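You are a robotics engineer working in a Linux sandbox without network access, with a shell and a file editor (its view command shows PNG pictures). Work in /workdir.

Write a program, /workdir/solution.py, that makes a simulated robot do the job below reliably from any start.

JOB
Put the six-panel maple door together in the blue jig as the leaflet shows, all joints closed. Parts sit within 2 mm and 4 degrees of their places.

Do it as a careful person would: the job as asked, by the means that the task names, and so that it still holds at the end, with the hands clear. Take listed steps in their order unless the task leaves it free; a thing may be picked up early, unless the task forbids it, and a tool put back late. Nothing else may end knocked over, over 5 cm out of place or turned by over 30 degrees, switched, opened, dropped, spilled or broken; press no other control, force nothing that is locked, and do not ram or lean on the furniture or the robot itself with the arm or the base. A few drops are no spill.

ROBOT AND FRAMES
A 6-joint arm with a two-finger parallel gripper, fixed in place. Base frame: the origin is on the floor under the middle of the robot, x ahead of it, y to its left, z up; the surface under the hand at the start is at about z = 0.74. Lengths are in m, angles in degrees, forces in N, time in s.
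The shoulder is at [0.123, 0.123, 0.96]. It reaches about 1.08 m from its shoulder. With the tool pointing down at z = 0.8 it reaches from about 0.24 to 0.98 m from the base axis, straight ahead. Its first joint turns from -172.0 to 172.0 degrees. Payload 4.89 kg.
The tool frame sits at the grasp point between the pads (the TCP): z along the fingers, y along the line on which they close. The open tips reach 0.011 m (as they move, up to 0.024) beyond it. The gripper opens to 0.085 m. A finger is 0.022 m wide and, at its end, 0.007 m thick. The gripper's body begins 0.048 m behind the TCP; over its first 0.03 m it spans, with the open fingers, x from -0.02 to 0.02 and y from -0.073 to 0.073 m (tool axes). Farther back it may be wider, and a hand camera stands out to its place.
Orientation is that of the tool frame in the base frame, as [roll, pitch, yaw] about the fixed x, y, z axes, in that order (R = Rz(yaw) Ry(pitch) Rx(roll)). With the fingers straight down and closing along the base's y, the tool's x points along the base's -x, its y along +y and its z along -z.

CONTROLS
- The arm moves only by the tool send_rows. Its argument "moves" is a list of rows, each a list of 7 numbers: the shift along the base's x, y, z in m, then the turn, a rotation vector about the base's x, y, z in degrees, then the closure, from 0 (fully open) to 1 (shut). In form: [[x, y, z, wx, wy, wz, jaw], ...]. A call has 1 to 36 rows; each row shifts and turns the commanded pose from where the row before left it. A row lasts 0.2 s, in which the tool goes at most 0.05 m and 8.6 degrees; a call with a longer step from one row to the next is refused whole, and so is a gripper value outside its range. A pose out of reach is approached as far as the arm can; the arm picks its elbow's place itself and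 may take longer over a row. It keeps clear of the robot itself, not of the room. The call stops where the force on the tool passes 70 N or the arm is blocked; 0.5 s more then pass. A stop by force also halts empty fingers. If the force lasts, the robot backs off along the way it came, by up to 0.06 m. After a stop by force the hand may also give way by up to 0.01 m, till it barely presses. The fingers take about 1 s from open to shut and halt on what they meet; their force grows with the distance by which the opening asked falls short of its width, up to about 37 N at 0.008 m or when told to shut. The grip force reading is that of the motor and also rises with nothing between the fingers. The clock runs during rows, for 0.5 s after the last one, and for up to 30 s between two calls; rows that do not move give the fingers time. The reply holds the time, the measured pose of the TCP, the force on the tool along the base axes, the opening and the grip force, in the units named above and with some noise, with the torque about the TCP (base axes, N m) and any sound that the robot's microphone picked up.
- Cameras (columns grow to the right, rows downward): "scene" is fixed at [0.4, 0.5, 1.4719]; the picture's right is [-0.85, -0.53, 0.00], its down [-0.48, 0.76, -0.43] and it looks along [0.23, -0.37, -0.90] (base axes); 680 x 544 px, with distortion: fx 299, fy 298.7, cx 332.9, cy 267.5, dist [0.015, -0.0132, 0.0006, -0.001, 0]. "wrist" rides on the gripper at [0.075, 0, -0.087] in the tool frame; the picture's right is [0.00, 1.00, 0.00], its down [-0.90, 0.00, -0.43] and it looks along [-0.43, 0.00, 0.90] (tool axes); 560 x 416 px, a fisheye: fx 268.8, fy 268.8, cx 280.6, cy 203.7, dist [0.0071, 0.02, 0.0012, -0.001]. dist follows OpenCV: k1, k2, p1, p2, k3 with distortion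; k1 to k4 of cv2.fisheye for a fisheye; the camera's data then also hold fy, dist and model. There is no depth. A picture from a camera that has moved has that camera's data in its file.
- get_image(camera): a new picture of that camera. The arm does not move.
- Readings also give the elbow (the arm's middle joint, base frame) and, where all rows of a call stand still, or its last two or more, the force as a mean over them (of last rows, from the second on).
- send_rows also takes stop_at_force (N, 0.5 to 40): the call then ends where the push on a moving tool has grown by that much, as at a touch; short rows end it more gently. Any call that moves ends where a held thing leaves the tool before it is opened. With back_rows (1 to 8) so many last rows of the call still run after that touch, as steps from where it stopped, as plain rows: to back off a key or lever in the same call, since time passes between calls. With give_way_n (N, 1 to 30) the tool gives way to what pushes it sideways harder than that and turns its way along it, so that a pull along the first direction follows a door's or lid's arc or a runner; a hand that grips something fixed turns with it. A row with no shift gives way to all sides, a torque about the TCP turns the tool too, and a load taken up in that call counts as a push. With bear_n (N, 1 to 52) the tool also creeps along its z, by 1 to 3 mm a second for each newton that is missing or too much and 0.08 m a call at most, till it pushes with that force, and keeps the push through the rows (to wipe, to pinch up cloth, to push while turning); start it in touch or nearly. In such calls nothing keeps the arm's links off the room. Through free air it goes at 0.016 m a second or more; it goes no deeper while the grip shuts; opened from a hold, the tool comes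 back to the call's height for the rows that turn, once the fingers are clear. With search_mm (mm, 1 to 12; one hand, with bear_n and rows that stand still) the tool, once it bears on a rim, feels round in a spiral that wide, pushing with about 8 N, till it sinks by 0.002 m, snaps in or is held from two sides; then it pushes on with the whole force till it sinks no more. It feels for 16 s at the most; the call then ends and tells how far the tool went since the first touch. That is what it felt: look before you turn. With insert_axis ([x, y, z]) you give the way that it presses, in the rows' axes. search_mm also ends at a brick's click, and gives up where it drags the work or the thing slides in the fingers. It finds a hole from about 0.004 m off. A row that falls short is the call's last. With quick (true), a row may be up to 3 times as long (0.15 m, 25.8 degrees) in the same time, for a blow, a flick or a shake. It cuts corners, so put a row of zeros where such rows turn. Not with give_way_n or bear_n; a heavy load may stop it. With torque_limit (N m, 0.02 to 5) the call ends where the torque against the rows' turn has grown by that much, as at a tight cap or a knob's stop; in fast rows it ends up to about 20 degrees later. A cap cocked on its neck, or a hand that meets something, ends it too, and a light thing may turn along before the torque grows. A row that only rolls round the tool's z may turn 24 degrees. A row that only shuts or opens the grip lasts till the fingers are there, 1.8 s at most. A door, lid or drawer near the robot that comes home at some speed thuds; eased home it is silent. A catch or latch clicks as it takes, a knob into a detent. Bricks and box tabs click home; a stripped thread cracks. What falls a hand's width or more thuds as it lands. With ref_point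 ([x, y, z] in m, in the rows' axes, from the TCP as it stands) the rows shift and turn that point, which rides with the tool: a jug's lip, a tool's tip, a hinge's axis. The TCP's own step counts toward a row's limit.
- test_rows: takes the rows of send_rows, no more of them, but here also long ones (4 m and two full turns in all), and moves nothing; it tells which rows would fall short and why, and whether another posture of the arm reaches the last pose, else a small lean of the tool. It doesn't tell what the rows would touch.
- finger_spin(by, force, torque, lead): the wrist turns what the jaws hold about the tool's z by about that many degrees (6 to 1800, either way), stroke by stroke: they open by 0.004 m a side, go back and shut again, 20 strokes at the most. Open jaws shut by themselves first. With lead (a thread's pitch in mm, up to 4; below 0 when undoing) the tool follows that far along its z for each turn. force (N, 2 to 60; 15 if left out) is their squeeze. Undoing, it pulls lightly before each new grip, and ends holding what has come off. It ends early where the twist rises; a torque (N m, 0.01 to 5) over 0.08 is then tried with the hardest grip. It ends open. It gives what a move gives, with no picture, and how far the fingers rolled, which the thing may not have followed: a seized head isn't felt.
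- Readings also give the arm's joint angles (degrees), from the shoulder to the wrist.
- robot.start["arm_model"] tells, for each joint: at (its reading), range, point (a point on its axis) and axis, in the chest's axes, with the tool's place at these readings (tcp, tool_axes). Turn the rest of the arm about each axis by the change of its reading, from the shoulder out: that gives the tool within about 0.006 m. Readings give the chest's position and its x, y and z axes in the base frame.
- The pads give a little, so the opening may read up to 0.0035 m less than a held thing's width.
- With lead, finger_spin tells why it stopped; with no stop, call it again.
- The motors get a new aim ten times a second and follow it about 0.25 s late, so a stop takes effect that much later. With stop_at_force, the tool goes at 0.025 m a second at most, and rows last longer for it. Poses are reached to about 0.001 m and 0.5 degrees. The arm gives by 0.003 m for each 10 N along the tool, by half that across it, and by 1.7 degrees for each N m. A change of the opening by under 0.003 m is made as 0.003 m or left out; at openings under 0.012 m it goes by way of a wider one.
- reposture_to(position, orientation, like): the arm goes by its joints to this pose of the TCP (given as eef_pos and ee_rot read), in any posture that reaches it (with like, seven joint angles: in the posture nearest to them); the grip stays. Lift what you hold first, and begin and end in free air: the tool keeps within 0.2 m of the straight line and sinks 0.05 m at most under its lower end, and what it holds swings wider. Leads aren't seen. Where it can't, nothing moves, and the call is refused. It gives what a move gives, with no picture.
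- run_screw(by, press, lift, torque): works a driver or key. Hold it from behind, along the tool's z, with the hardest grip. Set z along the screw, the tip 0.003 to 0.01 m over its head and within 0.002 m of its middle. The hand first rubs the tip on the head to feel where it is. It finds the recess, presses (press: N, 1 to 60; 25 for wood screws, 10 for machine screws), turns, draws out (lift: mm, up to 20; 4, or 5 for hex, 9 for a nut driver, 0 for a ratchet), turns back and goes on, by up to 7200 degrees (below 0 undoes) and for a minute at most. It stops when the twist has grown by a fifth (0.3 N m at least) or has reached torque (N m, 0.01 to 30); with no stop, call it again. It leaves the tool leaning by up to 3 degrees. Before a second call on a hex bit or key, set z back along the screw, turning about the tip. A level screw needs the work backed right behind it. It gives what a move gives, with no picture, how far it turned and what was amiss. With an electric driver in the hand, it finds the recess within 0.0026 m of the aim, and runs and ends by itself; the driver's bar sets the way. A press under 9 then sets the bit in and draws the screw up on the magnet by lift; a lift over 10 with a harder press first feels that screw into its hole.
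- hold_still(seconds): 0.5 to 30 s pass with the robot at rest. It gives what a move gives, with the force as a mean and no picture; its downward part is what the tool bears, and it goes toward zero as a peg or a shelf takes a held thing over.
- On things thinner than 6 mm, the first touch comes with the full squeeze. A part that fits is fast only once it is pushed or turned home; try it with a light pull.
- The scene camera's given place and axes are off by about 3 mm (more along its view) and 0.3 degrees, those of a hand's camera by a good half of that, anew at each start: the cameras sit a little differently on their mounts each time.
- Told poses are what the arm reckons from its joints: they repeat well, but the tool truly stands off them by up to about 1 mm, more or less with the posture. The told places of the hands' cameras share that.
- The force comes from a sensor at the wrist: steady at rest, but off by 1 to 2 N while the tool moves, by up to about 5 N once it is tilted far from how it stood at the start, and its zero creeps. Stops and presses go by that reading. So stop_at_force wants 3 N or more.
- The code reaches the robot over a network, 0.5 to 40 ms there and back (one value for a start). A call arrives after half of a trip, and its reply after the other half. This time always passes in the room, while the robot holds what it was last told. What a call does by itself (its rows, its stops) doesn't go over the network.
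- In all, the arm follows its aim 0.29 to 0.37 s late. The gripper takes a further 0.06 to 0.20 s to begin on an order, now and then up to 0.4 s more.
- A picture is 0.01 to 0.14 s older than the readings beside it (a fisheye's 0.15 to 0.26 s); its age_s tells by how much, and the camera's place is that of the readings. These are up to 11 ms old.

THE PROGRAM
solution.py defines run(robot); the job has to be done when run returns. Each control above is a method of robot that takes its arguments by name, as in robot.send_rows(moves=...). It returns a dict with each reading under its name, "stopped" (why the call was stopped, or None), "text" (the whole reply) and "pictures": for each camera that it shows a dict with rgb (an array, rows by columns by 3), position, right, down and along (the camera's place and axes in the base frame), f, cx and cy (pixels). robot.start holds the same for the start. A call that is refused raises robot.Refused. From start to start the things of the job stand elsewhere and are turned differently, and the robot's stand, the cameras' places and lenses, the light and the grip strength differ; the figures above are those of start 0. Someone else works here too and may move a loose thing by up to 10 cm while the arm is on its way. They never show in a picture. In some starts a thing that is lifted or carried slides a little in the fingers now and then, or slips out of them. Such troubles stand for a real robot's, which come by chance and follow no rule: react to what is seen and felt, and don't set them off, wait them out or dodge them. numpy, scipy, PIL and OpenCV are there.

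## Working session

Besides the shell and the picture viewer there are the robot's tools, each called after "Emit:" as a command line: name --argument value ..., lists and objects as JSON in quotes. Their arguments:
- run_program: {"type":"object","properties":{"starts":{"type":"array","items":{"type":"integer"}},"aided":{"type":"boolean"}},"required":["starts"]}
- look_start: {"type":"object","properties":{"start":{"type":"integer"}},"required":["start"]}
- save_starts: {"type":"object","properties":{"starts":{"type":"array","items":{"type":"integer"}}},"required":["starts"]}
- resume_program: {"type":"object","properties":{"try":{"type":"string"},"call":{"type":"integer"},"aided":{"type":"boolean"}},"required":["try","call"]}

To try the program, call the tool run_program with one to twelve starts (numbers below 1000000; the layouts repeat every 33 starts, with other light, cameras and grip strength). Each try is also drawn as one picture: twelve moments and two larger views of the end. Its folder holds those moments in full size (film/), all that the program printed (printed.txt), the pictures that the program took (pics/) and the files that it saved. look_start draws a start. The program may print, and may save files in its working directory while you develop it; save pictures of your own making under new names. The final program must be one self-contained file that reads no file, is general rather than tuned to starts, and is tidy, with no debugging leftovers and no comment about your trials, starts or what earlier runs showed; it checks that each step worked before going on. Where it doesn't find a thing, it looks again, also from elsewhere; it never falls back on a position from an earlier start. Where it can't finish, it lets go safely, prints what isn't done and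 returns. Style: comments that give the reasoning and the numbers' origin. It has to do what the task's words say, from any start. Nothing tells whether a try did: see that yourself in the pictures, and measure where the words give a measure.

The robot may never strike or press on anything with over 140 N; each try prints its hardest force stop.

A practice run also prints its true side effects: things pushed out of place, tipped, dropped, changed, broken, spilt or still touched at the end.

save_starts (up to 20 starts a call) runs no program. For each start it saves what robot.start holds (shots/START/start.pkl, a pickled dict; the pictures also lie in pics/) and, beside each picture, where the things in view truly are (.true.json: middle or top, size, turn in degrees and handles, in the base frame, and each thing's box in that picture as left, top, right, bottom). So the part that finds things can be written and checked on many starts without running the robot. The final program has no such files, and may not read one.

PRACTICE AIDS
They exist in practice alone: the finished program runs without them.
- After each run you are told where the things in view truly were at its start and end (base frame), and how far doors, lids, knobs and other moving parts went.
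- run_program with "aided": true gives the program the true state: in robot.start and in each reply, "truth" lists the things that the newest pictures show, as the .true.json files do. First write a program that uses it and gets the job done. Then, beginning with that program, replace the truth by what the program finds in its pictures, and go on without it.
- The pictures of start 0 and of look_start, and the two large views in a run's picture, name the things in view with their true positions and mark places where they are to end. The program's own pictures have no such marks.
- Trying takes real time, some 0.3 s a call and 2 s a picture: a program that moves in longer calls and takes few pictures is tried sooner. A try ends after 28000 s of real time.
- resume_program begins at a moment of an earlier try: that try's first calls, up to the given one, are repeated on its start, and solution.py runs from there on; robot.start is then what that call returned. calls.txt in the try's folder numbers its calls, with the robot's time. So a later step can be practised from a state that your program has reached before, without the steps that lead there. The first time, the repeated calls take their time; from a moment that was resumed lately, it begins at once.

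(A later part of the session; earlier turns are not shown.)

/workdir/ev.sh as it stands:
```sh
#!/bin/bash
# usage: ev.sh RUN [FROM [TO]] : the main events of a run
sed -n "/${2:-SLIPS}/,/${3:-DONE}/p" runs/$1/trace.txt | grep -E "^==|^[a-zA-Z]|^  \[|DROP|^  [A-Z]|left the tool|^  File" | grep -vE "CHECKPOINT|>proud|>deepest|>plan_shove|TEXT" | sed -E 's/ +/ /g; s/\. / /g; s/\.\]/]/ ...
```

Emit:
run_program --starts '[99,100,101,102,103,104,105,106,109,110,111,113]' --aided true

```text
start 99: the program ran to its end; ended at 104 s after 60 calls; force stops 7, the hardest at 109 N; side effects: none; picture: runs/028_start99/film.png
truly, at the start (base frame, m): maple stile middle [0.65, 0.19, 0.762], turned -87.0 degrees; maple stile middle [0.52, 0.194, 0.762], turned -92.0 degrees; end rail middle [0.508, 0.56, 0.749], turned 3.0 degrees; middle rail middle [0.626, 0.596, 0.749], turned 2.0 degrees; middle rail middle [0.702, 0.578, 0.749], turned 0.0 degrees; end rail middle [0.774, 0.563, 0.749], turned -2.0 degrees; door panel middle [0.533, -0.215, 0.79], turned -90.0 degrees; door panel middle [0.573, -0.215, 0.79], turned -90.0 degrees; door panel middle [0.613, -0.216, 0.79], turned -90.0 degrees; door panel middle [0.653, -0.216, 0.79], turned -90.0 degrees; door panel middle [0.693, -0.216, 0.79], turned -90.0 degrees; door panel middle [0.733, -0.216, 0.79], turned -90.0 degrees; maple muntin middle [0.937, -0.147, 0.755], turned -32.0 degrees; maple muntin middle [0.588, -0.344, 0.755], turned 2.0 degrees; maple muntin middle [0.761, -0.356, 0.755], turned 37.0 degrees
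truly, at the end (base frame, m): maple stile middle [0.74, 0.158, 0.788], turned -90.0 degrees; maple stile middle [0.52, 0.194, 0.762], turned -92.0 degrees; end rail middle [0.508, 0.56, 0.749], turned 3.0 degrees; middle rail middle [0.626, 0.596, 0.749], turned 2.0 degrees; middle rail middle [0.702, 0.578, 0.749], turned 0.0 degrees; end rail middle [0.774, 0.563, 0.749], turned -2.0 degrees; door panel middle [0.533, -0.215, 0.79], turned -90.0 degrees; door panel middle [0.573, -0.215, 0.79], turned -90.0 degrees; door panel middle [0.613, -0.216, 0.79], turned -90.0 degrees; door panel middle [0.653, -0.216, 0.79], turned -90.0 degrees; door panel middle [0.693, -0.216, 0.79], turned -90.0 degrees; door panel middle [0.733, -0.216, 0.79], turned -90.0 degrees; maple muntin middle [0.937, -0.147, 0.755], turned -32.0 degrees; maple muntin middle [0.588, -0.344, 0.755], turned 2.0 degrees; maple muntin middle [0.761, -0.356, 0.755], turned 37.0 degrees; panel holder middle [0.633, -0.216, 0.752], turned -90.0 degrees
the part has slipped out of the fingers; trying again
the arm was stopped: stopped in row 3: the force on the tool passed its limit at 109 N (the readings are from after the stop); the commanded pose is now the measured one; trying again
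the arm was stopped: stopped in row 3: the force on the tool passed its limit at 109 N (the readings are from after the stop); the commanded pose is now the measured one; trying again
the arm was stopped: stopped in row 3: the force on the tool passed its limit at 105 N (the readings are from after the stop); the commanded pose is now the measured one; trying again
the arm was stopped: stopped in row 3: the force on the tool passed its limit at 95 N (the readings are from after the stop); the commanded pose is now the measured one; trying again
the arm was stopped: stopped in row 3: the force on the tool passed its limit at 76 N (the readings are from after the stop); the commanded pose is now the measured one; trying again
FAILED Trouble('the arm was stopped: stopped in row 3: the force on the tool passed its limit at 91 N (the readings are from after the stop); the commanded pose is now the measured one') at call 54

start 100: the program ran to its end; ended at 1104 s after 560 calls; force stops 0; side effects: none; picture: runs/028_start100/film.png
truly, at the start (base frame, m): maple stile middle [0.656, 0.145, 0.762], turned 95.0 degrees; maple stile middle [0.556, 0.14, 0.762], turned -88.0 degrees; end rail middle [0.585, 0.594, 0.749], turned -8.0 degrees; middle rail middle [0.676, 0.593, 0.749], turned -2.0 degrees; middle rail middle [0.745, 0.565, 0.749], turned 0.0 degrees; end rail middle [0.826, 0.596, 0.749], turned -12.0 degrees; door panel middle [0.575, -0.2, 0.79], turned -101.0 degrees; door panel middle [0.615, -0.208, 0.79], turned -101.0 degrees; door panel middle [0.654, -0.215, 0.79], turned -101.0 degrees; door panel middle [0.693, -0.223, 0.79], turned -101.0 degrees; door panel middle [0.733, -0.23, 0.79], turned -101.0 degrees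; door panel middle [0.772, -0.238, 0.79], turned -101.0 degrees; maple muntin middle [0.976, 0.016, 0.755], turned 66.0 degrees; maple muntin middle [0.65, -0.379, 0.755], turned -124.0 degrees; maple muntin middle [0.939, -0.284, 0.755], turned 130.0 degrees
truly, at the end (base frame, m): maple stile middle [0.79, 0.15, 0.774], turned 90.0 degrees; maple stile middle [0.556, 0.14, 0.762], turned -88.0 degrees; middle rail middle [0.79, 0.223, 0.877], turned 90.0 degrees; middle rail middle [0.79, 0.078, 0.877], turned 90.0 degrees; end rail middle [0.79, -0.067, 0.877], turned 90.0 degrees; door panel middle [0.576, -0.2, 0.79], turned -101.0 degrees; door panel middle [0.615, -0.208, 0.79], turned -101.0 degrees; door panel middle [0.654, -0.215, 0.79], turned -101.0 degrees; door panel middle [0.79, 0.295, 0.829], turned -90.0 degrees; door panel middle [0.79, 0.15, 0.829], turned -90.0 degrees; door panel middle [0.79, 0.005, 0.829], turned -90.0 degrees; maple muntin middle [0.692, -0.016, 0.749], turned -142.0 degrees; maple muntin middle [0.65, -0.379, 0.755], turned -124.0 degrees; maple muntin middle [0.939, -0.284, 0.755], turned 130.0 degrees; panel holder middle [0.674, -0.219, 0.752], turned -101.0 degrees
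the part has slipped out of the fingers; trying again
the part has slipped out of the fingers; trying again
the part has slipped out of the fingers; trying again
a move was refused: it found no way there; nothing moved; trying again
a move was refused: it found no way there; nothing moved; trying again
a move was refused: it found no way there; nothing moved; trying again
a move was refused: it found no way there; nothing moved; trying again
a move was refused: it found no way there; nothing moved; trying again
FAILED Trouble('a move was refused: it found no way there; nothing moved') at call 551

start 101: the program ran to its end; ended at 983 s after 454 calls; force stops 0; side effects: none; picture: runs/028_start101/film.png
truly, at the start (base frame, m): maple stile middle [0.653, 0.191, 0.762], turned -91.0 degrees; maple stile middle [0.559, 0.229, 0.762], turned -86.0 degrees; end rail middle [0.556, 0.701, 0.749], turned 4.0 degrees; middle rail middle [0.646, 0.65, 0.749], turned 10.0 degrees; middle rail middle [0.75, 0.648, 0.749], turned 5.0 degrees; end rail middle [0.847, 0.685, 0.749], turned -9.0 degrees; door panel middle [0.565, -0.12, 0.79], turned -98.0 degrees; door panel middle [0.605, -0.125, 0.79], turned -98.0 degrees; door panel middle [0.645, -0.13, 0.79], turned -98.0 degrees; door panel middle [0.684, -0.135, 0.79], turned -98.0 degrees; door panel middle [0.724, -0.141, 0.79], turned -98.0 degrees; door panel middle [0.763, -0.146, 0.79], turned -98.0 degrees; maple muntin middle [0.625, -0.294, 0.755], turned 59.0 degrees; maple muntin middle [0.846, -0.251, 0.755], turned 171.0 degrees; maple muntin middle [1.074, 0.141, 0.755], turned 150.0 degrees
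truly, at the end (base frame, m): maple stile middle [0.79, 0.25, 0.774], turned -90.0 degrees; maple stile middle [0.559, 0.229, 0.762], turned -86.0 degrees; end rail middle [0.79, 0.467, 0.877], turned -90.0 degrees; middle rail middle [0.79, 0.322, 0.877], turned 90.0 degrees; middle rail middle [0.79, 0.178, 0.877], turned 90.0 degrees; end rail middle [0.79, 0.032, 0.877], turned 89.0 degrees; door panel middle [0.565, -0.12, 0.79], turned -98.0 degrees; door panel middle [0.605, -0.125, 0.79], turned -98.0 degrees; door panel middle [0.645, -0.13, 0.79], turned -98.0 degrees; door panel middle [0.79, 0.394, 0.829], turned -90.0 degrees; door panel middle [0.79, 0.25, 0.829], turned -90.0 degrees; door panel middle [0.79, 0.104, 0.829], turned -90.0 degrees; maple muntin middle [0.625, -0.294, 0.755], turned 59.0 degrees; maple muntin middle [0.846, -0.251, 0.755], turned 171.0 degrees; maple muntin middle [0.669, 0.047, 0.749], turned -120.0 degrees; panel holder middle [0.664, -0.133, 0.752], turned -98.0 degrees
the part has slipped out of the fingers; trying again
the part has slipped out of the fingers; trying again
a move was refused: it found no way there; nothing moved; trying again
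a move was refused: it found no way there; nothing moved; trying again
a move was refused: it found no way there; nothing moved; trying again
a move was refused: it found no way there; nothing moved; trying again
a move was refused: it found no way there; nothing moved; trying again
FAILED Trouble('a move was refused: it found no way there; nothing moved') at call 446

start 102: the program ran to its end; ended at 919 s after 366 calls; force stops 0; side effects: none; picture: runs/028_start102/film.png
truly, at the start (base frame, m): maple stile middle [0.671, 0.239, 0.762], turned -90.0 degrees; maple stile middle [0.605, 0.302, 0.762], turned -83.0 degrees; end rail middle [0.584, 0.704, 0.749], turned -11.0 degrees; middle rail middle [0.671, 0.665, 0.749], turned 2.0 degrees; middle rail middle [0.742, 0.687, 0.749], turned -4.0 degrees; end rail middle [0.838, 0.656, 0.749], turned 14.0 degrees; door panel middle [0.607, -0.078, 0.79], turned -103.0 degrees; door panel middle [0.646, -0.087, 0.79], turned -103.0 degrees; door panel middle [0.685, -0.096, 0.79], turned -103.0 degrees; door panel middle [0.724, -0.105, 0.79], turned -103.0 degrees; door panel middle [0.763, -0.114, 0.79], turned -103.0 degrees; door panel middle [0.802, -0.123, 0.79], turned -103.0 degrees; maple muntin middle [0.997, 0.129, 0.755], turned -14.0 degrees; maple muntin middle [0.583, -0.286, 0.755], turned 136.0 degrees; maple muntin middle [0.82, -0.298, 0.755], turned 49.0 degrees; panel holder middle [0.704, -0.1, 0.752], turned -103.0 degrees
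truly, at the end (base frame, m): maple stile middle [0.79, 0.241, 0.787], turned 91.0 degrees; maple stile middle [0.605, 0.302, 0.762], turned -83.0 degrees; end rail middle [0.584, 0.704, 0.749], turned -11.0 degrees; middle rail middle [0.671, 0.665, 0.749], turned 2.0 degrees; middle rail middle [0.742, 0.687, 0.749], turned -4.0 degrees; end rail middle [0.838, 0.656, 0.749], turned 14.0 degrees; door panel middle [0.607, -0.078, 0.79], turned -103.0 degrees; door panel middle [0.646, -0.087, 0.79], turned -103.0 degrees; door panel middle [0.685, -0.096, 0.79], turned -103.0 degrees; door panel middle [0.724, -0.105, 0.79], turned -103.0 degrees; door panel middle [0.763, -0.114, 0.79], turned -103.0 degrees; door panel middle [0.802, -0.123, 0.79], turned -103.0 degrees; maple muntin middle [0.997, 0.129, 0.755], turned -14.0 degrees; maple muntin middle [0.583, -0.286, 0.755], turned 136.0 degrees; maple muntin middle [0.82, -0.298, 0.755], turned 49.0 degrees; panel holder middle [0.704, -0.1, 0.752], turned -103.0 degrees
the part has slipped out of the fingers; trying again
a move was refused: it found no way there; nothing moved; trying again
a move was refused: it found no way there; nothing moved; trying again
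a move was refused: it found no way there; nothing moved; trying again
a move was refused: it found no way there; nothing moved; trying again
a move was refused: it found no way there; nothing moved; trying again
FAILED Trouble('a move was refused: it found no way there; nothing moved') at call 358

start 103: the program ran to its end; ended at 1350 s after 657 calls; force stops 0; side effects: none; picture: runs/028_start103/film.png
truly, at the start (base frame, m): maple stile middle [0.539, 0.159, 0.762], turned -93.0 degrees; maple stile middle [0.474, 0.153, 0.762], turned -87.0 degrees; end rail middle [0.475, 0.552, 0.749], turned 7.0 degrees; middle rail middle [0.562, 0.54, 0.749], turned -8.0 degrees; middle rail middle [0.641, 0.567, 0.749], turned 1.0 degrees; end rail middle [0.72, 0.556, 0.749], turned 8.0 degrees; door panel middle [0.49, -0.202, 0.79], turned -105.0 degrees; door panel middle [0.529, -0.212, 0.79], turned -105.0 degrees; door panel middle [0.568, -0.222, 0.79], turned -105.0 degrees; door panel middle [0.607, -0.232, 0.79], turned -105.0 degrees; door panel middle [0.645, -0.242, 0.79], turned -105.0 degrees; door panel middle [0.684, -0.252, 0.79], turned -105.0 degrees; maple muntin middle [0.872, -0.153, 0.755], turned -121.0 degrees; maple muntin middle [0.61, -0.398, 0.755], turned -165.0 degrees; maple muntin middle [0.72, -0.436, 0.755], turned -72.0 degrees; panel holder middle [0.587, -0.227, 0.752], turned -105.0 degrees
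truly, at the end (base frame, m): maple stile middle [0.69, 0.15, 0.774], turned -90.0 degrees; maple stile middle [0.69, 0.15, 0.979], turned -90.0 degrees; end rail middle [0.691, 0.367, 0.877], turned -90.0 degrees; middle rail middle [0.69, 0.223, 0.877], turned 90.0 degrees; middle rail middle [0.69, 0.078, 0.877], turned 90.0 degrees; end rail middle [0.69, -0.067, 0.877], turned 90.0 degrees; door panel middle [0.691, 0.295, 0.924], turned -90.0 degrees; door panel middle [0.69, 0.151, 0.924], turned -90.0 degrees; door panel middle [0.69, 0.006, 0.924], turned -90.0 degrees; door panel middle [0.69, 0.295, 0.829], turned -90.0 degrees; door panel middle [0.69, 0.15, 0.829], turned -90.0 degrees; door panel middle [0.69, 0.006, 0.829], turned -90.0 degrees; maple muntin middle [0.69, 0.295, 0.876], turned 90.0 degrees; maple muntin middle [0.69, 0.15, 0.876], turned -90.0 degrees; maple muntin middle [0.69, 0.005, 0.876], turned -90.0 degrees
the part has slipped out of the fingers; trying again
the part has slipped out of the fingers; trying again
the part has slipped out of the fingers; trying again
DONE

start 104: the program ran to its end; ended at 1395 s after 676 calls; force stops 0; side effects: none; picture: runs/028_start104/film.png
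truly, at the start (base frame, m): maple stile middle [0.655, 0.277, 0.762], turned 90.0 degrees; maple stile middle [0.587, 0.24, 0.762], turned -82.0 degrees; end rail middle [0.584, 0.685, 0.749], turned 5.0 degrees; middle rail middle [0.672, 0.647, 0.749], turned -7.0 degrees; middle rail middle [0.762, 0.669, 0.749], turned -5.0 degrees; end rail middle [0.85, 0.69, 0.749], turned -5.0 degrees; door panel middle [0.565, -0.113, 0.79], turned -87.0 degrees; door panel middle [0.605, -0.11, 0.79], turned -87.0 degrees; door panel middle [0.645, -0.108, 0.79], turned -87.0 degrees; door panel middle [0.685, -0.106, 0.79], turned -87.0 degrees; door panel middle [0.725, -0.103, 0.79], turned -87.0 degrees; door panel middle [0.765, -0.101, 0.79], turned -87.0 degrees; maple muntin middle [0.94, 0.063, 0.755], turned 155.0 degrees; maple muntin middle [0.615, -0.245, 0.755], turned -103.0 degrees; maple muntin middle [0.829, -0.29, 0.755], turned 134.0 degrees; panel holder middle [0.665, -0.107, 0.752], turned -87.0 degrees
truly, at the end (base frame, m): maple stile middle [0.79, 0.251, 0.774], turned 90.0 degrees; maple stile middle [0.79, 0.251, 0.979], turned -90.0 degrees; end rail middle [0.789, 0.468, 0.877], turned -90.0 degrees; middle rail middle [0.79, 0.323, 0.877], turned 90.0 degrees; middle rail middle [0.79, 0.178, 0.877], turned 90.0 degrees; end rail middle [0.79, 0.033, 0.877], turned 91.0 degrees; door panel middle [0.79, 0.396, 0.924], turned -90.0 degrees; door panel middle [0.789, 0.251, 0.924], turned -90.0 degrees; door panel middle [0.789, 0.107, 0.924], turned -90.0 degrees; door panel middle [0.789, 0.396, 0.829], turned -90.0 degrees; door panel middle [0.789, 0.252, 0.829], turned -90.0 degrees; door panel middle [0.79, 0.106, 0.829],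 turned -90.0 degrees; maple muntin middle [0.79, 0.106, 0.876], turned -90.0 degrees; maple muntin middle [0.79, 0.396, 0.876], turned -90.0 degrees; maple muntin middle [0.789, 0.251, 0.876], turned 90.0 degrees
the part has slipped out of the fingers; trying again
the part has slipped out of the fingers; trying again
a rail is not where it was; trying again
the part has slipped out of the fingers; trying again
DONE

start 105: the program ran to its end; ended at 1173 s after 539 calls; force stops 0; side effects: none; picture: runs/028_start105/film.png
truly, at the start (base frame, m): maple stile middle [0.576, 0.148, 0.762], turned 79.0 degrees; maple stile middle [0.445, 0.119, 0.762], turned -88.0 degrees; end rail middle [0.474, 0.512, 0.749], turned 2.0 degrees; middle rail middle [0.568, 0.53, 0.749], turned 2.0 degrees; middle rail middle [0.641, 0.507, 0.749], turned 2.0 degrees; end rail middle [0.723, 0.546, 0.749], turned -10.0 degrees; door panel middle [0.516, -0.21, 0.79], turned -118.0 degrees; door panel middle [0.551, -0.229, 0.79], turned -118.0 degrees; door panel middle [0.586, -0.248, 0.79], turned -118.0 degrees; door panel middle [0.622, -0.267, 0.79], turned -118.0 degrees; door panel middle [0.657, -0.286, 0.79], turned -118.0 degrees; door panel middle [0.692, -0.304, 0.79], turned -118.0 degrees; maple muntin middle [0.889, -0.095, 0.755], turned 75.0 degrees; maple muntin middle [0.923, -0.228, 0.755], turned -179.0 degrees; maple muntin middle [0.794, -0.432, 0.755], turned 164.0 degrees; panel holder middle [0.604, -0.257, 0.752], turned -118.0 degrees
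truly, at the end (base frame, m): maple stile middle [0.69, 0.1, 0.774], turned 90.0 degrees; maple stile middle [0.445, 0.119, 0.762], turned -88.0 degrees; end rail middle [0.69, -0.118, 0.877], turned 90.0 degrees; middle rail middle [0.69, 0.173, 0.877], turned -90.0 degrees; middle rail middle [0.69, 0.028, 0.877], turned 90.0 degrees; door panel middle [0.516, -0.21, 0.79], turned -118.0 degrees; door panel middle [0.551, -0.229, 0.79], turned -118.0 degrees; door panel middle [0.586, -0.248, 0.79], turned -118.0 degrees; door panel middle [0.691, 0.246, 0.829], turned -90.0 degrees; door panel middle [0.69, 0.1, 0.829], turned -90.0 degrees; door panel middle [0.69, -0.044, 0.829], turned -90.0 degrees; maple muntin middle [0.889, -0.095, 0.755], turned 75.0 degrees; maple muntin middle [0.559, 0.016, 0.749], turned 8.0 degrees; maple muntin middle [0.794, -0.432, 0.755], turned 164.0 degrees; panel holder middle [0.604, -0.257, 0.752], turned -118.0 degrees
the part has slipped out of the fingers; trying again
the part has slipped out of the fingers; trying again
a move was refused: it found no way there; nothing moved; trying again
a move was refused: it found no way there; nothing moved; trying again
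a move was refused: it found no way there; nothing moved; trying again
a move was refused: it found no way there; nothing moved; trying again
a move was refused: it found no way there; nothing moved; trying again
FAILED Trouble('a move was refused: it found no way there; nothing moved') at call 531

start 106: the program ran to its end; ended at 905 s after 211 calls; force stops 0; side effects: none; picture: runs/028_start106/film.png
truly, at the start (base frame, m): maple stile middle [0.598, 0.185, 0.762], turned -86.0 degrees; maple stile middle [0.523, 0.199, 0.762], turned -96.0 degrees; end rail middle [0.517, 0.641, 0.749], turned -6.0 degrees; middle rail middle [0.616, 0.603, 0.749], turned -10.0 degrees; middle rail middle [0.709, 0.602, 0.749], turned -4.0 degrees; end rail middle [0.79, 0.654, 0.749], turned 3.0 degrees; door panel middle [0.589, -0.217, 0.79], turned -89.0 degrees; door panel middle [0.629, -0.216, 0.79], turned -89.0 degrees; door panel middle [0.669, -0.215, 0.79], turned -89.0 degrees; door panel middle [0.709, -0.214, 0.79], turned -89.0 degrees; door panel middle [0.749, -0.213, 0.79], turned -89.0 degrees; door panel middle [0.789, -0.212, 0.79], turned -89.0 degrees; maple muntin middle [0.959, 0.058, 0.755], turned -23.0 degrees; maple muntin middle [0.836, -0.364, 0.755], turned -47.0 degrees; maple muntin middle [0.938, -0.099, 0.755], turned -151.0 degrees; panel holder middle [0.689, -0.215, 0.752], turned -89.0 degrees
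truly, at the end (base frame, m): maple stile middle [0.598, 0.186, 0.762], turned -86.0 degrees; maple stile middle [0.523, 0.199, 0.762], turned -96.0 degrees; end rail middle [0.517, 0.641, 0.749], turned -6.0 degrees; middle rail middle [0.616, 0.603, 0.749], turned -10.0 degrees; middle rail middle [0.709, 0.602, 0.749], turned -4.0 degrees; end rail middle [0.79, 0.654, 0.749], turned 3.0 degrees; door panel middle [0.598, -0.104, 0.767], turned 73.0 degrees; door panel middle [0.629, -0.217, 0.79], turned -89.0 degrees; door panel middle [0.669, -0.215, 0.79], turned -89.0 degrees; door panel middle [0.709, -0.214, 0.79], turned -89.0 degrees; door panel middle [0.749, -0.213, 0.79], turned -89.0 degrees; door panel middle [0.789, -0.212, 0.79], turned -89.0 degrees; maple muntin middle [0.959, 0.058, 0.755], turned -23.0 degrees; maple muntin middle [0.836, -0.364, 0.755], turned -47.0 degrees; maple muntin middle [0.938, -0.099, 0.755], turned -151.0 degrees
the part has slipped out of the fingers; trying again
the hand can't get at a panel; trying again
the hand can't get at a panel; trying again
the hand can't get at a panel; trying again
the hand can't get at a panel; trying again
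the hand can't get at a panel; trying again
FAILED Trouble("the hand can't get at a panel") at call 210

start 109: the program ran to its end; ended at 1785 s after 859 calls; force stops 0; side effects: none; picture: runs/028_start109/film.png
truly, at the start (base frame, m): maple stile middle [0.646, 0.227, 0.762], turned 84.0 degrees; maple stile middle [0.554, 0.212, 0.762], turned -96.0 degrees; end rail middle [0.525, 0.628, 0.749], turned -7.0 degrees; middle rail middle [0.61, 0.679, 0.749], turned -6.0 degrees; middle rail middle [0.685, 0.692, 0.749], turned -3.0 degrees; end rail middle [0.766, 0.707, 0.749], turned 1.0 degrees; door panel middle [0.544, -0.15, 0.79], turned -93.0 degrees; door panel middle [0.584, -0.152, 0.79], turned -93.0 degrees; door panel middle [0.624, -0.154, 0.79], turned -93.0 degrees; door panel middle [0.664, -0.156, 0.79], turned -93.0 degrees; door panel middle [0.704, -0.157, 0.79], turned -93.0 degrees; door panel middle [0.744, -0.159, 0.79], turned -93.0 degrees; maple muntin middle [0.968, -0.037, 0.755], turned -168.0 degrees; maple muntin middle [0.581, -0.311, 0.755], turned 136.0 degrees; maple muntin middle [0.811, -0.286, 0.755], turned 31.0 degrees
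truly, at the end (base frame, m): maple stile middle [0.74, 0.25, 0.774], turned -90.0 degrees; maple stile middle [0.739, 0.251, 0.979], turned 90.0 degrees; end rail middle [0.74, 0.468, 0.877], turned -90.0 degrees; middle rail middle [0.739, 0.323, 0.877], turned 90.0 degrees; middle rail middle [0.739, 0.178, 0.877], turned 90.0 degrees; end rail middle [0.739, 0.033, 0.877], turned 90.0 degrees; door panel middle [0.739, 0.396, 0.924], turned -90.0 degrees; door panel middle [0.739, 0.251, 0.924], turned -90.0 degrees; door panel middle [0.739, 0.106, 0.924], turned -90.0 degrees; door panel middle [0.74, 0.396, 0.829], turned -90.0 degrees; door panel middle [0.739, 0.25, 0.829], turned -90.0 degrees; door panel middle [0.74, 0.106, 0.829], turned -90.0 degrees; maple muntin middle [0.74, 0.106, 0.876], turned -90.0 degrees; maple muntin middle [0.74, 0.396, 0.876], turned 90.0 degrees; maple muntin middle [0.739, 0.251, 0.876], turned 90.0 degrees
the part has slipped out of the fingers; trying again
the part has slipped out of the fingers; trying again
the part has slipped out of the fingers; trying again
the middle rail is not in its place; trying again
the part has slipped out of the fingers; trying again
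the part has slipped out of the fingers; trying again
DONE

start 110: the program ran to its end; ended at 969 s after 368 calls; force stops 0; side effects: none; picture: runs/028_start110/film.png
truly, at the start (base frame, m): maple stile middle [0.682, 0.187, 0.762], turned -85.0 degrees; maple stile middle [0.584, 0.184, 0.762], turned -97.0 degrees; end rail middle [0.565, 0.62, 0.749], turned 2.0 degrees; middle rail middle [0.675, 0.612, 0.749], turned -3.0 degrees; middle rail middle [0.745, 0.6, 0.749], turned 1.0 degrees; end rail middle [0.823, 0.601, 0.749], turned -2.0 degrees; door panel middle [0.572, -0.224, 0.79], turned -79.0 degrees; door panel middle [0.611, -0.217, 0.79], turned -79.0 degrees; door panel middle [0.65, -0.209, 0.79], turned -79.0 degrees; door panel middle [0.69, -0.201, 0.79], turned -79.0 degrees; door panel middle [0.729, -0.193, 0.79], turned -79.0 degrees; door panel middle [0.768, -0.186, 0.79], turned -79.0 degrees; maple muntin middle [0.937, -0.152, 0.755], turned 87.0 degrees; maple muntin middle [0.71, -0.405, 0.755], turned 171.0 degrees; maple muntin middle [0.958, 0.122, 0.755], turned -83.0 degrees
truly, at the end (base frame, m): maple stile middle [0.79, 0.193, 0.787], turned -91.0 degrees; maple stile middle [0.584, 0.184, 0.762], turned -97.0 degrees; end rail middle [0.565, 0.62, 0.749], turned 2.0 degrees; door panel middle [0.572, -0.224, 0.79], turned -79.0 degrees; door panel middle [0.611, -0.217, 0.79], turned -79.0 degrees; door panel middle [0.65, -0.209, 0.79], turned -79.0 degrees; door panel middle [0.69, -0.201, 0.79], turned -79.0 degrees; door panel middle [0.729, -0.193, 0.79], turned -79.0 degrees; door panel middle [0.768, -0.186, 0.79], turned -79.0 degrees; maple muntin middle [0.937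, -0.152, 0.755], turned 87.0 degrees; maple muntin middle [0.71, -0.405, 0.755], turned 171.0 degrees; maple muntin middle [0.958, 0.122, 0.755], turned -83.0 degrees; frame leaflet middle [0.988, 0.465, 0.873], turned -86.0 degrees; panel holder middle [0.67, -0.205, 0.752], turned -79.0 degrees
the part has slipped out of the fingers; trying again
a move was refused: it found no way there; nothing moved; trying again
a move was refused: it found no way there; nothing moved; trying again
a move was refused: it found no way there; nothing moved; trying again
a move was refused: it found no way there; nothing moved; trying again
a move was refused: it found no way there; nothing moved; trying again
FAILED Trouble('a move was refused: it found no way there; nothing moved') at call 360

start 111: the program ran to its end; ended at 2434 s after 990 calls; force stops 0; side effects: none; picture: runs/028_start111/film.png
truly, at the start (base frame, m): maple stile middle [0.62, 0.199, 0.762], turned -86.0 degrees; maple stile middle [0.536, 0.197, 0.762], turned -86.0 degrees; end rail middle [0.536, 0.602, 0.749], turned 3.0 degrees; middle rail middle [0.614, 0.614, 0.749], turned -6.0 degrees; middle rail middle [0.709, 0.601, 0.749], turned -12.0 degrees; end rail middle [0.815, 0.638, 0.749], turned -12.0 degrees; door panel middle [0.511, -0.123, 0.79], turned -105.0 degrees; door panel middle [0.549, -0.133, 0.79], turned -105.0 degrees; door panel middle [0.588, -0.143, 0.79], turned -105.0 degrees; door panel middle [0.627, -0.153, 0.79], turned -105.0 degrees; door panel middle [0.665, -0.163, 0.79], turned -105.0 degrees; door panel middle [0.704, -0.173, 0.79], turned -105.0 degrees; maple muntin middle [0.917, -0.01, 0.755], turned 164.0 degrees; maple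 muntin middle [0.789, -0.304, 0.755], turned 55.0 degrees; maple muntin middle [0.656, -0.267, 0.755], turned 4.0 degrees
truly, at the end (base frame, m): maple stile middle [0.74, 0.199, 0.774], turned -90.0 degrees; maple stile middle [0.739, 0.199, 0.979], turned -90.0 degrees; end rail middle [0.739, 0.417, 0.877], turned -90.0 degrees; middle rail middle [0.74, 0.272, 0.877], turned 90.0 degrees; middle rail middle [0.739, 0.127, 0.877], turned 90.0 degrees; end rail middle [0.739, -0.018, 0.877], turned 90.0 degrees; door panel middle [0.739, 0.345, 0.924], turned -90.0 degrees; door panel middle [0.739, 0.199, 0.924], turned -90.0 degrees; door panel middle [0.739, 0.055, 0.924], turned -90.0 degrees; door panel middle [0.739, 0.344, 0.829], turned -90.0 degrees; door panel middle [0.74, 0.2, 0.829], turned -90.0 degrees; door panel middle [0.739, 0.055, 0.829], turned -90.0 degrees; maple muntin middle [0.739, 0.054, 0.876], turned -90.0 degrees; maple muntin middle [0.739, 0.2, 0.876], turned 90.0 degrees; maple muntin middle [0.739, 0.344, 0.876], turned 90.0 degrees
the part has slipped out of the fingers; trying again
a move was refused: it found no way there; nothing moved; trying again
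a move was refused: it found no way there; nothing moved; trying again
the part has slipped out of the fingers; trying again
the part has slipped out of the fingers; trying again
the part has slipped out of the fingers; trying again
the part has slipped out of the fingers; trying again
the hand can't get at a panel; trying again
the hand can't get at a panel; trying again
DONE

start 113: the program ran to its end; ended at 1375 s after 732 calls; force stops 0; side effects: none; picture: runs/028_start113/film.png
truly, at the start (base frame, m): maple stile middle [0.68, 0.139, 0.762], turned 90.0 degrees; maple stile middle [0.585, 0.173, 0.762], turned -99.0 degrees; end rail middle [0.592, 0.58, 0.749], turned -3.0 degrees; middle rail middle [0.672, 0.501, 0.749], turned 1.0 degrees; middle rail middle [0.76, 0.582, 0.749], turned -1.0 degrees; end rail middle [0.858, 0.609, 0.749], turned -19.0 degrees; door panel middle [0.581, -0.222, 0.79], turned -107.0 degrees; door panel middle [0.619, -0.233, 0.79], turned -107.0 degrees; door panel middle [0.657, -0.245, 0.79], turned -107.0 degrees; door panel middle [0.696, -0.257, 0.79], turned -107.0 degrees; door panel middle [0.734, -0.269, 0.79], turned -107.0 degrees; door panel middle [0.772, -0.28, 0.79], turned -107.0 degrees; maple muntin middle [0.901, 0.102, 0.755], turned 30.0 degrees; maple muntin middle [0.726, -0.437, 0.755], turned -42.0 degrees; maple muntin middle [0.969, -0.197, 0.755], turned -104.0 degrees
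truly, at the end (base frame, m): maple stile middle [0.79, 0.15, 0.774], turned 90.0 degrees; maple stile middle [0.79, 0.15, 0.979], turned -90.0 degrees; end rail middle [0.79, 0.367, 0.877], turned -90.0 degrees; middle rail middle [0.79, 0.222, 0.877], turned 90.0 degrees; middle rail middle [0.791, 0.077, 0.877], turned 90.0 degrees; end rail middle [0.79, -0.068, 0.877], turned 90.0 degrees; door panel middle [0.79, 0.294, 0.924], turned -90.0 degrees; door panel middle [0.791, 0.15, 0.924], turned -90.0 degrees; door panel middle [0.791, 0.005, 0.924], turned -90.0 degrees; door panel middle [0.79, 0.295, 0.829], turned -90.0 degrees; door panel middle [0.79, 0.15, 0.829], turned -90.0 degrees; door panel middle [0.79, 0.005, 0.829], turned -90.0 degrees; maple muntin middle [0.79, 0.15, 0.876], turned 90.0 degrees; maple muntin middle [0.79, 0.295, 0.876], turned -90.0 degrees; maple muntin middle [0.79, 0.004, 0.876], turned -90.0 degrees
the part has slipped out of the fingers; trying again
the part has slipped out of the fingers; trying again
the part has slipped out of the fingers; trying again
a muntin is not where it was; trying again
the part has slipped out of the fingers; trying again
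DONE
```

```bash
cd /workdir; for s in 100 101 102 103 104 105 109 110 111 113; do echo $s; grep -h REPOSTURE runs/028_start$s/trace.txt | head -4| cut -c1-200; done; grep -h reposture runs/028_start10[02]/calls.txt | head -3 | cut -c1-400; echo; sed -n '/SLIPS/,$p' runs/028_start99/trace.txt | cut -c1-330 | head -24
```

```text
100
101
102
   [78] REPOSTURE [ 11.4  36.3   0.   76.2  44.5 -19.1  58.9] [11.5, 36.3, 0.0, 76.4, 45.1, -19.1, 59.3] 184.5 None
   [97] REPOSTURE [10.4 39.3  0.  71.1 66.8 18.9 41.6] [10.3, 39.3, 0.0, 71.2, 66.7, 18.7, 41.4] 227.3 None
   [133] REPOSTURE [ 11.6  36.7   0.   74.9  47.  -14.1  56.9] [11.6, 36.7, 0.0, 75.0, 47.2, -14.3, 57.0] 325.5 None
   [151] REPOSTURE [10.6 39.4  0.  71.1 67.  18.1 41.7] [10.6, 39.6, 0.0, 70.8, 66.4, 18.1, 41.1] 367.4 None
103
   [472] REPOSTURE [  6.8  17.2   0.  116.6  87.4 -14.8  -5.5] [6.7, 17.1, 0.0, 116.3, 86.5, -14.7, -6.0] 1048.0 None
   [508] REPOSTURE [ 22.1  15.9   0.  115.6 120.8  20.2 -24.3] [22.0, 15.9, 0.0, 115.7, 120.7, 20.0, -24.4] 1105.7 None
104
105
109
   [831] REPOSTURE [ 22.2  24.7   0.   95.1  70.1 -17.6 -85.5] [22.1, 24.9, 0.0, 95.4, 71.5, -17.5, -84.4] 1738.5 None
   [856] REPOSTURE [ 15.1  12.2   0.  107.7 108.9  18.8 -28.5] [15.0, 12.3, 0.0, 107.8, 109.0, 18.7, -28.6] 1778.0 None
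110
   [85] REPOSTURE [  6.6  33.9   0.   80.1  47.8 -13.9  54.6] [6.6, 34.0, 0.0, 80.0, 48.0, -13.9, 54.8] 224.5 None
   [103] REPOSTURE [ 4.3 36.4  0.  78.1 64.7 15.1 42.1] [4.3, 36.2, 0.0, 78.5, 65.8, 15.1, 43.0] 267.7 None
   [137] REPOSTURE [  6.7  33.9   0.   80.2  47.8 -14.1  54.6] [6.7, 33.8, 0.0, 80.2, 47.8, -14.1, 54.4] 366.2 None
   [155] REPOSTURE [ 5.3 36.6  0.  77.4 66.  14.6 41. ] [5.3, 36.6, 0.0, 77.4, 66.1, 14.6, 40.8] 408.1 None
111
   [338] REPOSTURE [ -5.2  14.4   0.  112.8  71.6 -14.2 -75.7] [-5.3, 14.5, 0.0, 113.1, 72.6, -14.4, -75.1] 730.3 None
   [360] REPOSTURE [-14.4  10.5   0.  134.9 131.   19.6 -42. ] [-14.4, 10.5, 0.0, 135.0, 131.4, 19.7, -41.5] 773.4 None
   [888] REPOSTURE [  9.3  18.9   0.  105.9  74.2 -15.9  -5.9] [9.3, 18.9, 0.0, 105.9, 74.5, -15.7, -5.7] 2264.3 None
   [910] REPOSTURE [  8.6  10.6   0.  113.  111.5  17.8 -32. ] [8.6, 10.6, 0.0, 113.0, 111.8, 17.7, -31.7] 2303.9 None
113
78 184.5 s reposture_to
96 227.3 s reposture_to
132 325.5 s reposture_to

  SLIPS {0: 7.0, 6: 7.4, 9: 102.1}
  [25] >pick stile [40. 90. 23.] up [ 0. -0.  1.] cost 0.0 open 37 tool z [ 0. -0. -1.] y [ 0.05 -1.    0.  ]
   [27] TRUTH [["maple stile", [0.65, 0.19, 0.762], -87.0, 0], ["maple stile", [0.52, 0.194, 0.762], -92.0, 180], ["end rail", [0.508, 0.56, 0.749], 3.0, 90], ["middle rail", [0.626, 0.596, 0.749], 2.0, 90], ["middle rail", [0.702, 0.578, 0.749], 0.0, 90], ["end rail", [0.774, 0.563, 0.749], -2.0, 90], ["door panel", [0.533, -0.
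   [27] fit rest_fit<confirm<verify<pick stile [ 0.15  0.13 -0.07][-0.    0.01  0.  ] sup 1.00 n 500 sc 0.93 sig [0.2 0.1 0.2][0. 0. 0.]
   [28] pick<pick8<put_in err [-0.1  0.5  0.4] F [-0.1 -0.5  0.4] Tq [ 0.07 -0.01 -0.01] w 37.6  
   [31] TRUTH [["maple stile", [0.65, 0.19, 0.762], -87.0, 0], ["maple stile", [0.52, 0.194, 0.762], -92.0, 180], ["end rail", [0.508, 0.56, 0.749], 3.0, 90], ["middle rail", [0.626, 0.596, 0.749], 2.0, 90], ["middle rail", [0.702, 0.578, 0.749], 0.0, 90], ["end rail", [0.774, 0.563, 0.749], -2.0, 90], ["door panel", [0.533, -0.
   [31] fit rest_fit<confirm<verify<pick stile [ 0.51 -0.21  0.14][-0.   -0.   -0.05] sup 1.00 n 264 sc 0.90 sig [0.1 0.  0.2][0. 0. 0.]
   [32] pick<pick8<put_in err [ 0.1 -0.1 -0.5] F [ 0.1 -0.6 -0.1] Tq [ 0.07  0.01 -0.01] w 37.6  
   [33] TRUTH [["maple stile", [0.65, 0.19, 0.762], -87.0, 0], ["maple stile", [0.52, 0.194, 0.762], -92.0, 180], ["end rail", [0.508, 0.56, 0.749], 3.0, 90], ["middle rail", [0.626, 0.596, 0.749], 2.0, 90], ["middle rail", [0.702, 0.578, 0.749], 0.0, 90], ["end rail", [0.774, 0.563, 0.749], -2.0, 90], ["door panel", [0.533, -0.
   [33] fit rest_fit<confirm<verify<pick stile [-0.28  0.25  0.3 ][-0.    0.   -0.03] sup 1.00 n 212 sc 0.89 sig [0.1 0.  0.2][0. 0. 0.]
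   [34] pick<pick8<put_in err [ 0.8 -0.6 -0.6] F [0.1 0.1 0.6] Tq [-0.01  0.03  0.02] w 37.6  
   [35] pick<pick8<put_in err [ 0.9 -0.5 -0.6] F [-0.   0.4  0.6] Tq [ 0.   -0.01 -0.01] w 18.8  
   [36] carry<carry<pick<pick8 err [ 0.9  0.  -0.7] part [40.3 90.6 82.4] F [ 0.1  0.2 -2.4] Tq [ 0.    0.03 -0.02] w 18.8  
   [38] carry<carry<insert<put_in<keep err [ 0.5  0.  -0.9] part [ 0.5  0.1 77.1] F [ 0.1  0.  -2. ] Tq [0.04 0.01 0.01] w 18.8  
   [39] TRUTH [["maple stile", [0.74, 0.151, 0.817], -90.0, 0], ["maple stile", [0.52, 0.194, 0.762], -92.0, 180], ["end rail", [0.508, 0.56, 0.749], 3.0, 90], ["middle rail", [0.626, 0.596, 0.749], 2.0, 90], ["middle rail", [0.702, 0.578, 0.749], 0.0, 90], ["end rail", [0.774, 0.563, 0.749], -2.0, 90], ["door panel", [0.533, -0
   [39] held truth-mine (door) [-0.8  0.5  0.8] -90.0 0
   [39] fit check_hold<check_hold<insert<p stile [-0.86 -0.13  0.93][ 0.09 -0.17 -0.1 ] sup 0.89 n 131 sc 0.88 sig [0.1 0.1 0.2][0.4 0.1 0. ]
   [39] fit check_hold<check_hold<insert<p stile [-0.16 -0.    0.1 ][ 0.01 -0.11 -0.  ] sup 0.89 n 130 sc 0.89 sig [0.1 0.  0.2][0.2 0.2 0. ]
   [39] fit check_hold<check_hold<insert<p stile [ 2.72 -0.   -2.08][ 0.03 -8.42  0.01] sup 0.67 n 127 sc 0.84 sig [0.1 0.1 0.2][0.2 0.2 0. ]
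   [39] fit check_hold<check_hold<insert<p stile [ 1.5   0.01 -2.68][ 0.02 -8.8   0.01] sup 0.00 n 120 sc 0.74 sig [3.  0.1 0.4][0.2 0.4 0. ]
   [39] fit check_hold<check_hold<insert<p stile [-2.47 -0.12  3.24][ 0.02 -4.19 -0.2 ] sup 0.66 n 90 sc 0.52 sig [0.5 0.  0.4][0.2 0.8 0.1]
   [39] fit check_hold<check_hold<insert<p stile [ 0.44 -0.   -1.47][ 0.01 -3.1   0.  ] sup 0.89 n 130 sc 0.89 sig [0.1 0.1 0.2][0.2 0.2 0. ]
   [39] fit check_hold<check_hold<insert<p stile [0.33 0.01 0.15][ 0.01 -2.97  0.  ] sup 0.17 n 121 sc 0.76 sig [0.3 0.  0.4][0.2 0.4 0. ]
   [39] fit check_hold<check_hold<insert<p stile [-0.15 -0.    0.1 ][ 0.01 -0.11 -0.  ] sup 0.89 n 130 sc 0.89 sig [0.1 0.  0.2][0.2 0.2 0. ]
```

```bash
cd /workdir && sed -n '/DROP/,$p' runs/028_start99/trace.txt | grep -v "fit \|TRUTH" | cut -c1-260 | head -14; sed -n 40,50p runs/028_start99/calls.txt; for s in 102; do ./ev.sh 028_start$s | head -40; done; sed -n '76,81p;130,135p' runs/028_start102/calls.txt; grep -n "" runs/028_start102/calls.txt | tail -3;  grep -c reposture runs/028_start1*/calls.txt
```

```text
   [42] DROP stile at [0.7405, 0.1524, 0.8267]
the part has slipped out of the fingers; trying again
   [43] put_back<keep_at<go_on<f err [0. 0. 0.] part [ 0.7 -0.3 67.1] F [0.1 0.2 0.2] Tq [ 0.06 -0.01  0.03] w 18.8  
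  [43] >set_down [40. 90. 23.] up [0. 0. 1.]
   [44] TEXT clock: 83.9 | eef_pos: [0.737, 0.154, 0.8279] | ee_rot: [175.7, 1.1, 90.1] | ft_force: [4.9, -0.3, -2.3] | torque: [-0.18, -0.15, -0.07] | gripper_width: 0.0192 | finger_force: 39.8 | joint angles: [2.1, 36.7, 0.0, 91.0, 131.9, 91.3, 92.0] | elbow
   [44] follow<travel<set_down<put_bac err [-38.  -86.9 -14.2] part [ 1.9  1.7 68.4] F [-0.3 -4.9 -2.3] Tq [-0.15  0.18 -0.07] w 19.2 stopped in row 3: the force on the tool passed its limit at 109 N (the readings are from after the stop); the commanded pose i
the arm was stopped: stopped in row 3: the force on the tool passed its limit at 109 N (the readings are from after the stop); the commanded pose is now the measured one; trying again
   [45] put_back<keep_at<go_on<f err [ 0.1 -1.1 -0.6] part [ 2.   0.8 67.8] F [ 0.3 -0.3 -1.5] Tq [ 0.09  0.17 -0.09] w 19.2  
  [45] >set_down [40. 90. 23.] up [0. 0. 1.]
   [46] TEXT clock: 86.2 | eef_pos: [0.7366, 0.1549, 0.8284] | ee_rot: [174.3, 1.9, 90.0] | ft_force: [4.8, 0.8, -1.9] | torque: [-0.04, -0.11, -0.11] | gripper_width: 0.0192 | finger_force: 39.9 | joint angles: [2.5, 36.3, 0.0, 92.0, 134.0, 92.1, 92.4] | elbo
   [46] follow<travel<set_down<put_bac err [-37.1 -86.5 -13.7] part [ 2.6  1.6 69. ] F [ 0.8 -4.8 -1.9] Tq [-0.11  0.04 -0.11] w 19.2 stopped in row 3: the force on the tool passed its limit at 109 N (the readings are from after the stop); the commanded pose i
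the arm was stopped: stopped in row 3: the force on the tool passed its limit at 109 N (the readings are from after the stop); the commanded pose is now the measured one; trying again
   [47] put_back<keep_at<go_on<f err [ 0.7 -0.4 -1.1] part [ 3.3  1.4 67.9] F [-0.5 -1.5 -1.3] Tq [ 0.08  0.01 -0.11] w 19.2  
  [47] >set_down [40. 90. 23.] up [0. 0. 1.]
40 79.3 s send_rows
41 80.3 s send_rows
42 81.5 s send_rows
43 82.4 s send_rows
44 83.9 s send_rows
45 84.8 s send_rows
46 86.2 s send_rows
47 87.1 s send_rows
48 88.6 s send_rows
49 89.4 s send_rows
50 90.9 s send_rows
 SLIPS {0: 2.2, 4: 7.3, 8: 101.7}
 [25] >pick stile [-11 119 23] up [0 -0 1] cost 0.0 open 37 tool z [-0 0 -1] y [-0 -1 -0]
 [39] DROP stile at [0.6839, 0.2378, 0.8491]
the part has slipped out of the fingers
 [40] >forget stile [-11 107 87] up [-0 0.01 1 ]
 [41] >search_door [-11 107 87]
 [52] LOCATE ['stile'] 5 views at [-8 92 48] -> stile [-11 82 10] up [-0 1 0] level err [1 -0.1 0.9] tilt 90 29s
 [55] >pick stile [-12 82 10] up [-0 1 0] cost 3.2 open 63 tool z [-0 0 -1] y [-0 -1 -0]
 [66] >regrip 
 [66] >set_down [0 0 47] up [-0 1 -0]
 [73] >pick stile [0 0 47] up [-0 1 -0] cost 0.0 open 70 tool z [-0 -0.87 -0.5 ] y [-0 0.5 -0.87]
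a move was refused: it found no way there; nothing moved
 [88] >set_down [1 -8 58] up [-0 0.87 0.49]
 [95] >forget stile [1 -8 58] up [-0 0.87 0.49]
 [95] >search_door [1 -8 58]
 [108] LOCATE ['stile'] 5 views at [-2 5 64] -> stile [-6 1 47] up [0 1 -0.02] err [1.1 -0.3 -0 ] tilt 90 39s
 [111] >pick stile [-6 2 47] up [-0 1 -0.01] cost 3.0 open 63 tool z [-0 -0.01 -1 ] y [-0.01 1 -0.01]
 [121] >regrip 
 [121] >set_down [0 0 47] up [-0 1 -0]
 [128] >pick stile [0 0 47] up [-0 1 -0] cost 0.0 open 70 tool z [-0 -0.87 -0.5 ] y [-0 0.5 -0.87]
a move was refused: it found no way there; nothing moved
 [143] >set_down [1 -8 58] up [0 0.87 0.49]
 [149] >forget stile [1 -8 58] up [0 0.87 0.49]
 [149] >search_door [1 -8 58]
 [162] LOCATE ['stile'] 5 views at [-3 2 64] -> stile [-6 -1 47] up [-0 -1 -0.02] err [1.5 -0.2 0.4] tilt 90 39s
 [165] >pick stile [-6 -0 47] up [-0 -1 -0.01] cost 3.0 open 63 tool z [-0 -0.01 -1 ] y [0 1 -0.01]
 [176] >regrip 
 [176] >set_down [0 0 47] up [0 -1 -0]
 [182] >pick stile [0 0 47] up [0 -1 -0] cost 0.0 open 70 tool z [-0 -0.87 -0.5 ] y [-0 0.5 -0.87]
a move was refused: it found no way there; nothing moved
 [198] >set_down [-0 -8 57] up [0 -0.87 0.5 ]
 [204] >forget stile [-0 -8 57] up [0 -0.87 0.5 ]
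 [204] >search_door [-0 -8 57]
 [218] LOCATE ['stile'] 5 views at [-0 -2 63] -> stile [-1 -5 47] up [-0 -1 -0.02] err [0.6 -0.7 0.7] tilt 90 35s
 [220] >pick stile [-1 -4 47] up [-0 -1 -0.01] cost 3.0 open 63 tool z [-0 -0.01 -1 ] y [-0 1 -0.01]
 [231] >regrip 
 [231] >set_down [0 0 47] up [0 -1 -0]
 [238] >pick stile [0 0 47] up [0 -1 -0] cost 0.0 open 70 tool z [-0 -0.87 -0.5 ] y [-0 0.5 -0.87]
a move was refused: it found no way there; nothing moved
 [253] >set_down [-0 -8 58] up [0 -0.87 0.49]
76 177.1 s send_rows
77 182.9 s send_rows
78 184.5 s reposture_to
79 190.9 s send_rows
80 190.9 s get_image
81 192.3 s send_rows
130 318.2 s send_rows
131 324.0 s send_rows
132 325.5 s reposture_to
133 332.1 s send_rows
134 332.1 s get_image
135 333.4 s send_rows
358:358 915.7 s send_rows
359:359 917.5 s send_rows
360:360 919.4 s send_rows
runs/028_start100/calls.txt:0
runs/028_start101/calls.txt:0
runs/028_start102/calls.txt:11
runs/028_start103/calls.txt:2
runs/028_start104/calls.txt:0
runs/028_start105/calls.txt:0
runs/028_start106/calls.txt:0
runs/028_start109/calls.txt:2
runs/028_start110/calls.txt:11
runs/028_start111/calls.txt:4
runs/028_start113/calls.txt:0
```

```bash
cd /workdir && ./ev.sh 028_start106 mount | head -24; ./ev.sh 028_start111 | sed -n '/== 11/,$p' | head -50
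```

```text
== 0 lower stile
 [35] LOCATE ['panel'] 5 views at [-423 150 53] -> panel [-417 151 50] up [-0 0 1] err [0.8 0.7 0.1] tilt 0 16s
 [35] >move_over panel [-417 151 50] up [-0 0 1]
 SLIPS {0: 8.0, 4: 102.4, 10: 3.3}
 [35] >pick panel [-417 151 50] up [-0 0 1] cost 0.0 open 24 tool z [-0 -0 -1] y [-0.03 1 -0 ]
 [43] >set_down [-300 175 34] up [0 -0.64 0.77]
 [45] DROP panel at [0.4561, -0.0923, 0.9101]
the part has slipped out of the fingers
 [46] >forget panel [-279 262 139] up [-0 -0.64 0.77]
 [47] >search_door [-279 262 139]
 [58] LOCATE ['stile', 'panel'] 5 views at [-295 192 48] -> panel [-294 169 27] up [0.41 0.91 0.01] err [0.3 0.4 0.2] tilt 90 30s
 [68] LOCATE ['stile'] 5 views at [-69 142 39] -> stile [-15 142 23] up [0 0 1] level err [0.8 0.8 1.2] tilt 0 48s
 [68] >move_over panel [-294 168 27] up [0.41 0.91 0 ]
 [68] <move_over False 0s
 [68] >shove panel [-294 168 27] up [0.41 0.91 0 ]
 [68] <plan_shove ('[-297 169 56] up [0.34 0 -0.94]', array([-13., -48., -0]), True) 0s
 [74] >forget panel [-294 168 27] up [0.41 0.91 0 ]
 [74] >search_door [-294 168 27]
 [87] LOCATE ['stile', 'panel'] 5 views at [-301 149 51] -> panel [-304 141 26] up [0.41 0.91 0.01] err [1.1 0.8 -0.2] tilt 90 34s
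 [97] LOCATE ['stile'] 5 views at [-85 141 42] -> stile [-14 141 23] up [-0 -0 1] level err [1 0.5 1.2] tilt 0 44s
 [97] >move_over panel [-303 141 26] up [0.41 0.91 0 ]
 [97] <move_over False 0s
 [97] >shove panel [-303 141 26] up [0.41 0.91 0 ]
 [97] <plan_shove None 0s
== 11 upper panel
 [614] >pick panel [-344 152 49] up [0 0 1] cost 0.0 open 24 tool z [0 -0 -1] y [-0.25 -0.97 0 ]
 [626] <deepest 0.0 0s
 [663] <proud [0.2 0.2] 0s
== 12 upper panel
 [663] >pick panel [-333 191 49] up [0 0 1] cost 0.0 open 24 tool z [0 -0 -1] y [-0.25 -0.97 0 ]
 [674] DROP panel at [0.7142, 0.1995, 1.0878]
the part has slipped out of the fingers
 [675] >forget panel [-1 25 308] up [-0 0 1]
 [676] >search_door [-1 25 308]
 [683] LOCATE ['panel'] 3 views at [-1 0 199] -> None 8s
 [690] LOCATE ['panel'] 3 views at [-72 46 54] -> panel [-83 24 53] up [-0 -0 1] err [-0 -0.8 -0.8] tilt 0 12s
 [690] >move_over panel [-83 24 53] up [-0 -0 1]
 [690] <move_over False 4s
 [690] >shove panel [-83 24 53] up [-0 -0 1]
 [690] <plan_shove ('[-162 39 68] up [-0.57 0 -0.82]', array([60., -1., 0]), False) 6s
 [697] >forget panel [-83 24 53] up [-0 -0 1]
 [697] >search_door [-83 24 53]
 [708] LOCATE ['panel'] 5 views at [-42 39 60] -> panel [-30 23 53] up [-0 -0.01 1 ] err [-0.1 -0.9 -1.1] tilt 0 17s
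 [708] >move_over panel [-30 23 53] up [-0 -0.01 1 ]
 [708] <move_over False 3s
 [708] >shove panel [-30 23 53] up [-0 -0.01 1 ]
 [708] <plan_shove ('[-109 40 67] up [-0.57 0 -0.82]', array([60., -3., 0]), False) 5s
 [715] >forget panel [-30 23 53] up [-0 -0.01 1 ]
 [715] >search_door [-30 23 53]
 [727] LOCATE ['panel'] 5 views at [3 29 62] -> panel [23 19 53] up [-0 -0.01 1 ] err [-0.6 -0.8 -1.1] tilt 0 16s
 [727] >move_over panel [23 19 53] up [-0 -0.01 1 ]
 [727] <move_over False 3s
 [727] >shove panel [23 19 53] up [-0 -0.01 1 ]
 [727] <plan_shove None 8s
 [727] >forget panel [23 19 53] up [-0 -0.01 1 ]
the hand can't get at a panel
 [727] >search_door [23 19 53]
 [738] LOCATE ['panel'] 5 views at [8 29 63] -> panel [23 19 53] up [-0 -0.01 1 ] err [-0.5 -0.5 -1.3] tilt 0 17s
 [738] >move_over panel [23 19 53] up [-0 -0.01 1 ]
 [738] <move_over False 4s
 [738] >shove panel [23 19 53] up [-0 -0.01 1 ]
 [738] <plan_shove ('[-55 39 67] up [-0.57 0 -0.82]', array([60., -4., 0]), False) 6s
 [744] >forget panel [23 19 53] up [-0 -0.01 1 ]
 [744] >search_door [23 19 53]
 [754] LOCATE ['panel'] 5 views at [45 27 63] -> panel [74 17 53] up [-0 -0.01 1 ] err [-0.1 -0.8 -1.1] tilt 0 16s
 [754] >move_over panel [74 17 53] up [-0 -0.01 1 ]
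 [754] <move_over False 3s
 [754] >shove panel [74 17 53] up [-0 -0.01 1 ]
 [754] <plan_shove ('[155 36 65] up [0.77 0 -0.64]', array([-60., 4., -0]), False) 6s
 [761] >forget panel [74 17 53] up [-0 -0.01 1 ]
 [761] >search_door [74 17 53]
 [772] LOCATE ['panel'] 5 views at [14 36 58] -> panel [30 19 53] up [-0.01 -0.01 1 ] err [-0.1 -0.1 -1.3] tilt 0 16s
 [772] >move_over panel [30 19 53] up [-0.01 -0.01 1 ]
 [772] <move_over False 3s
```

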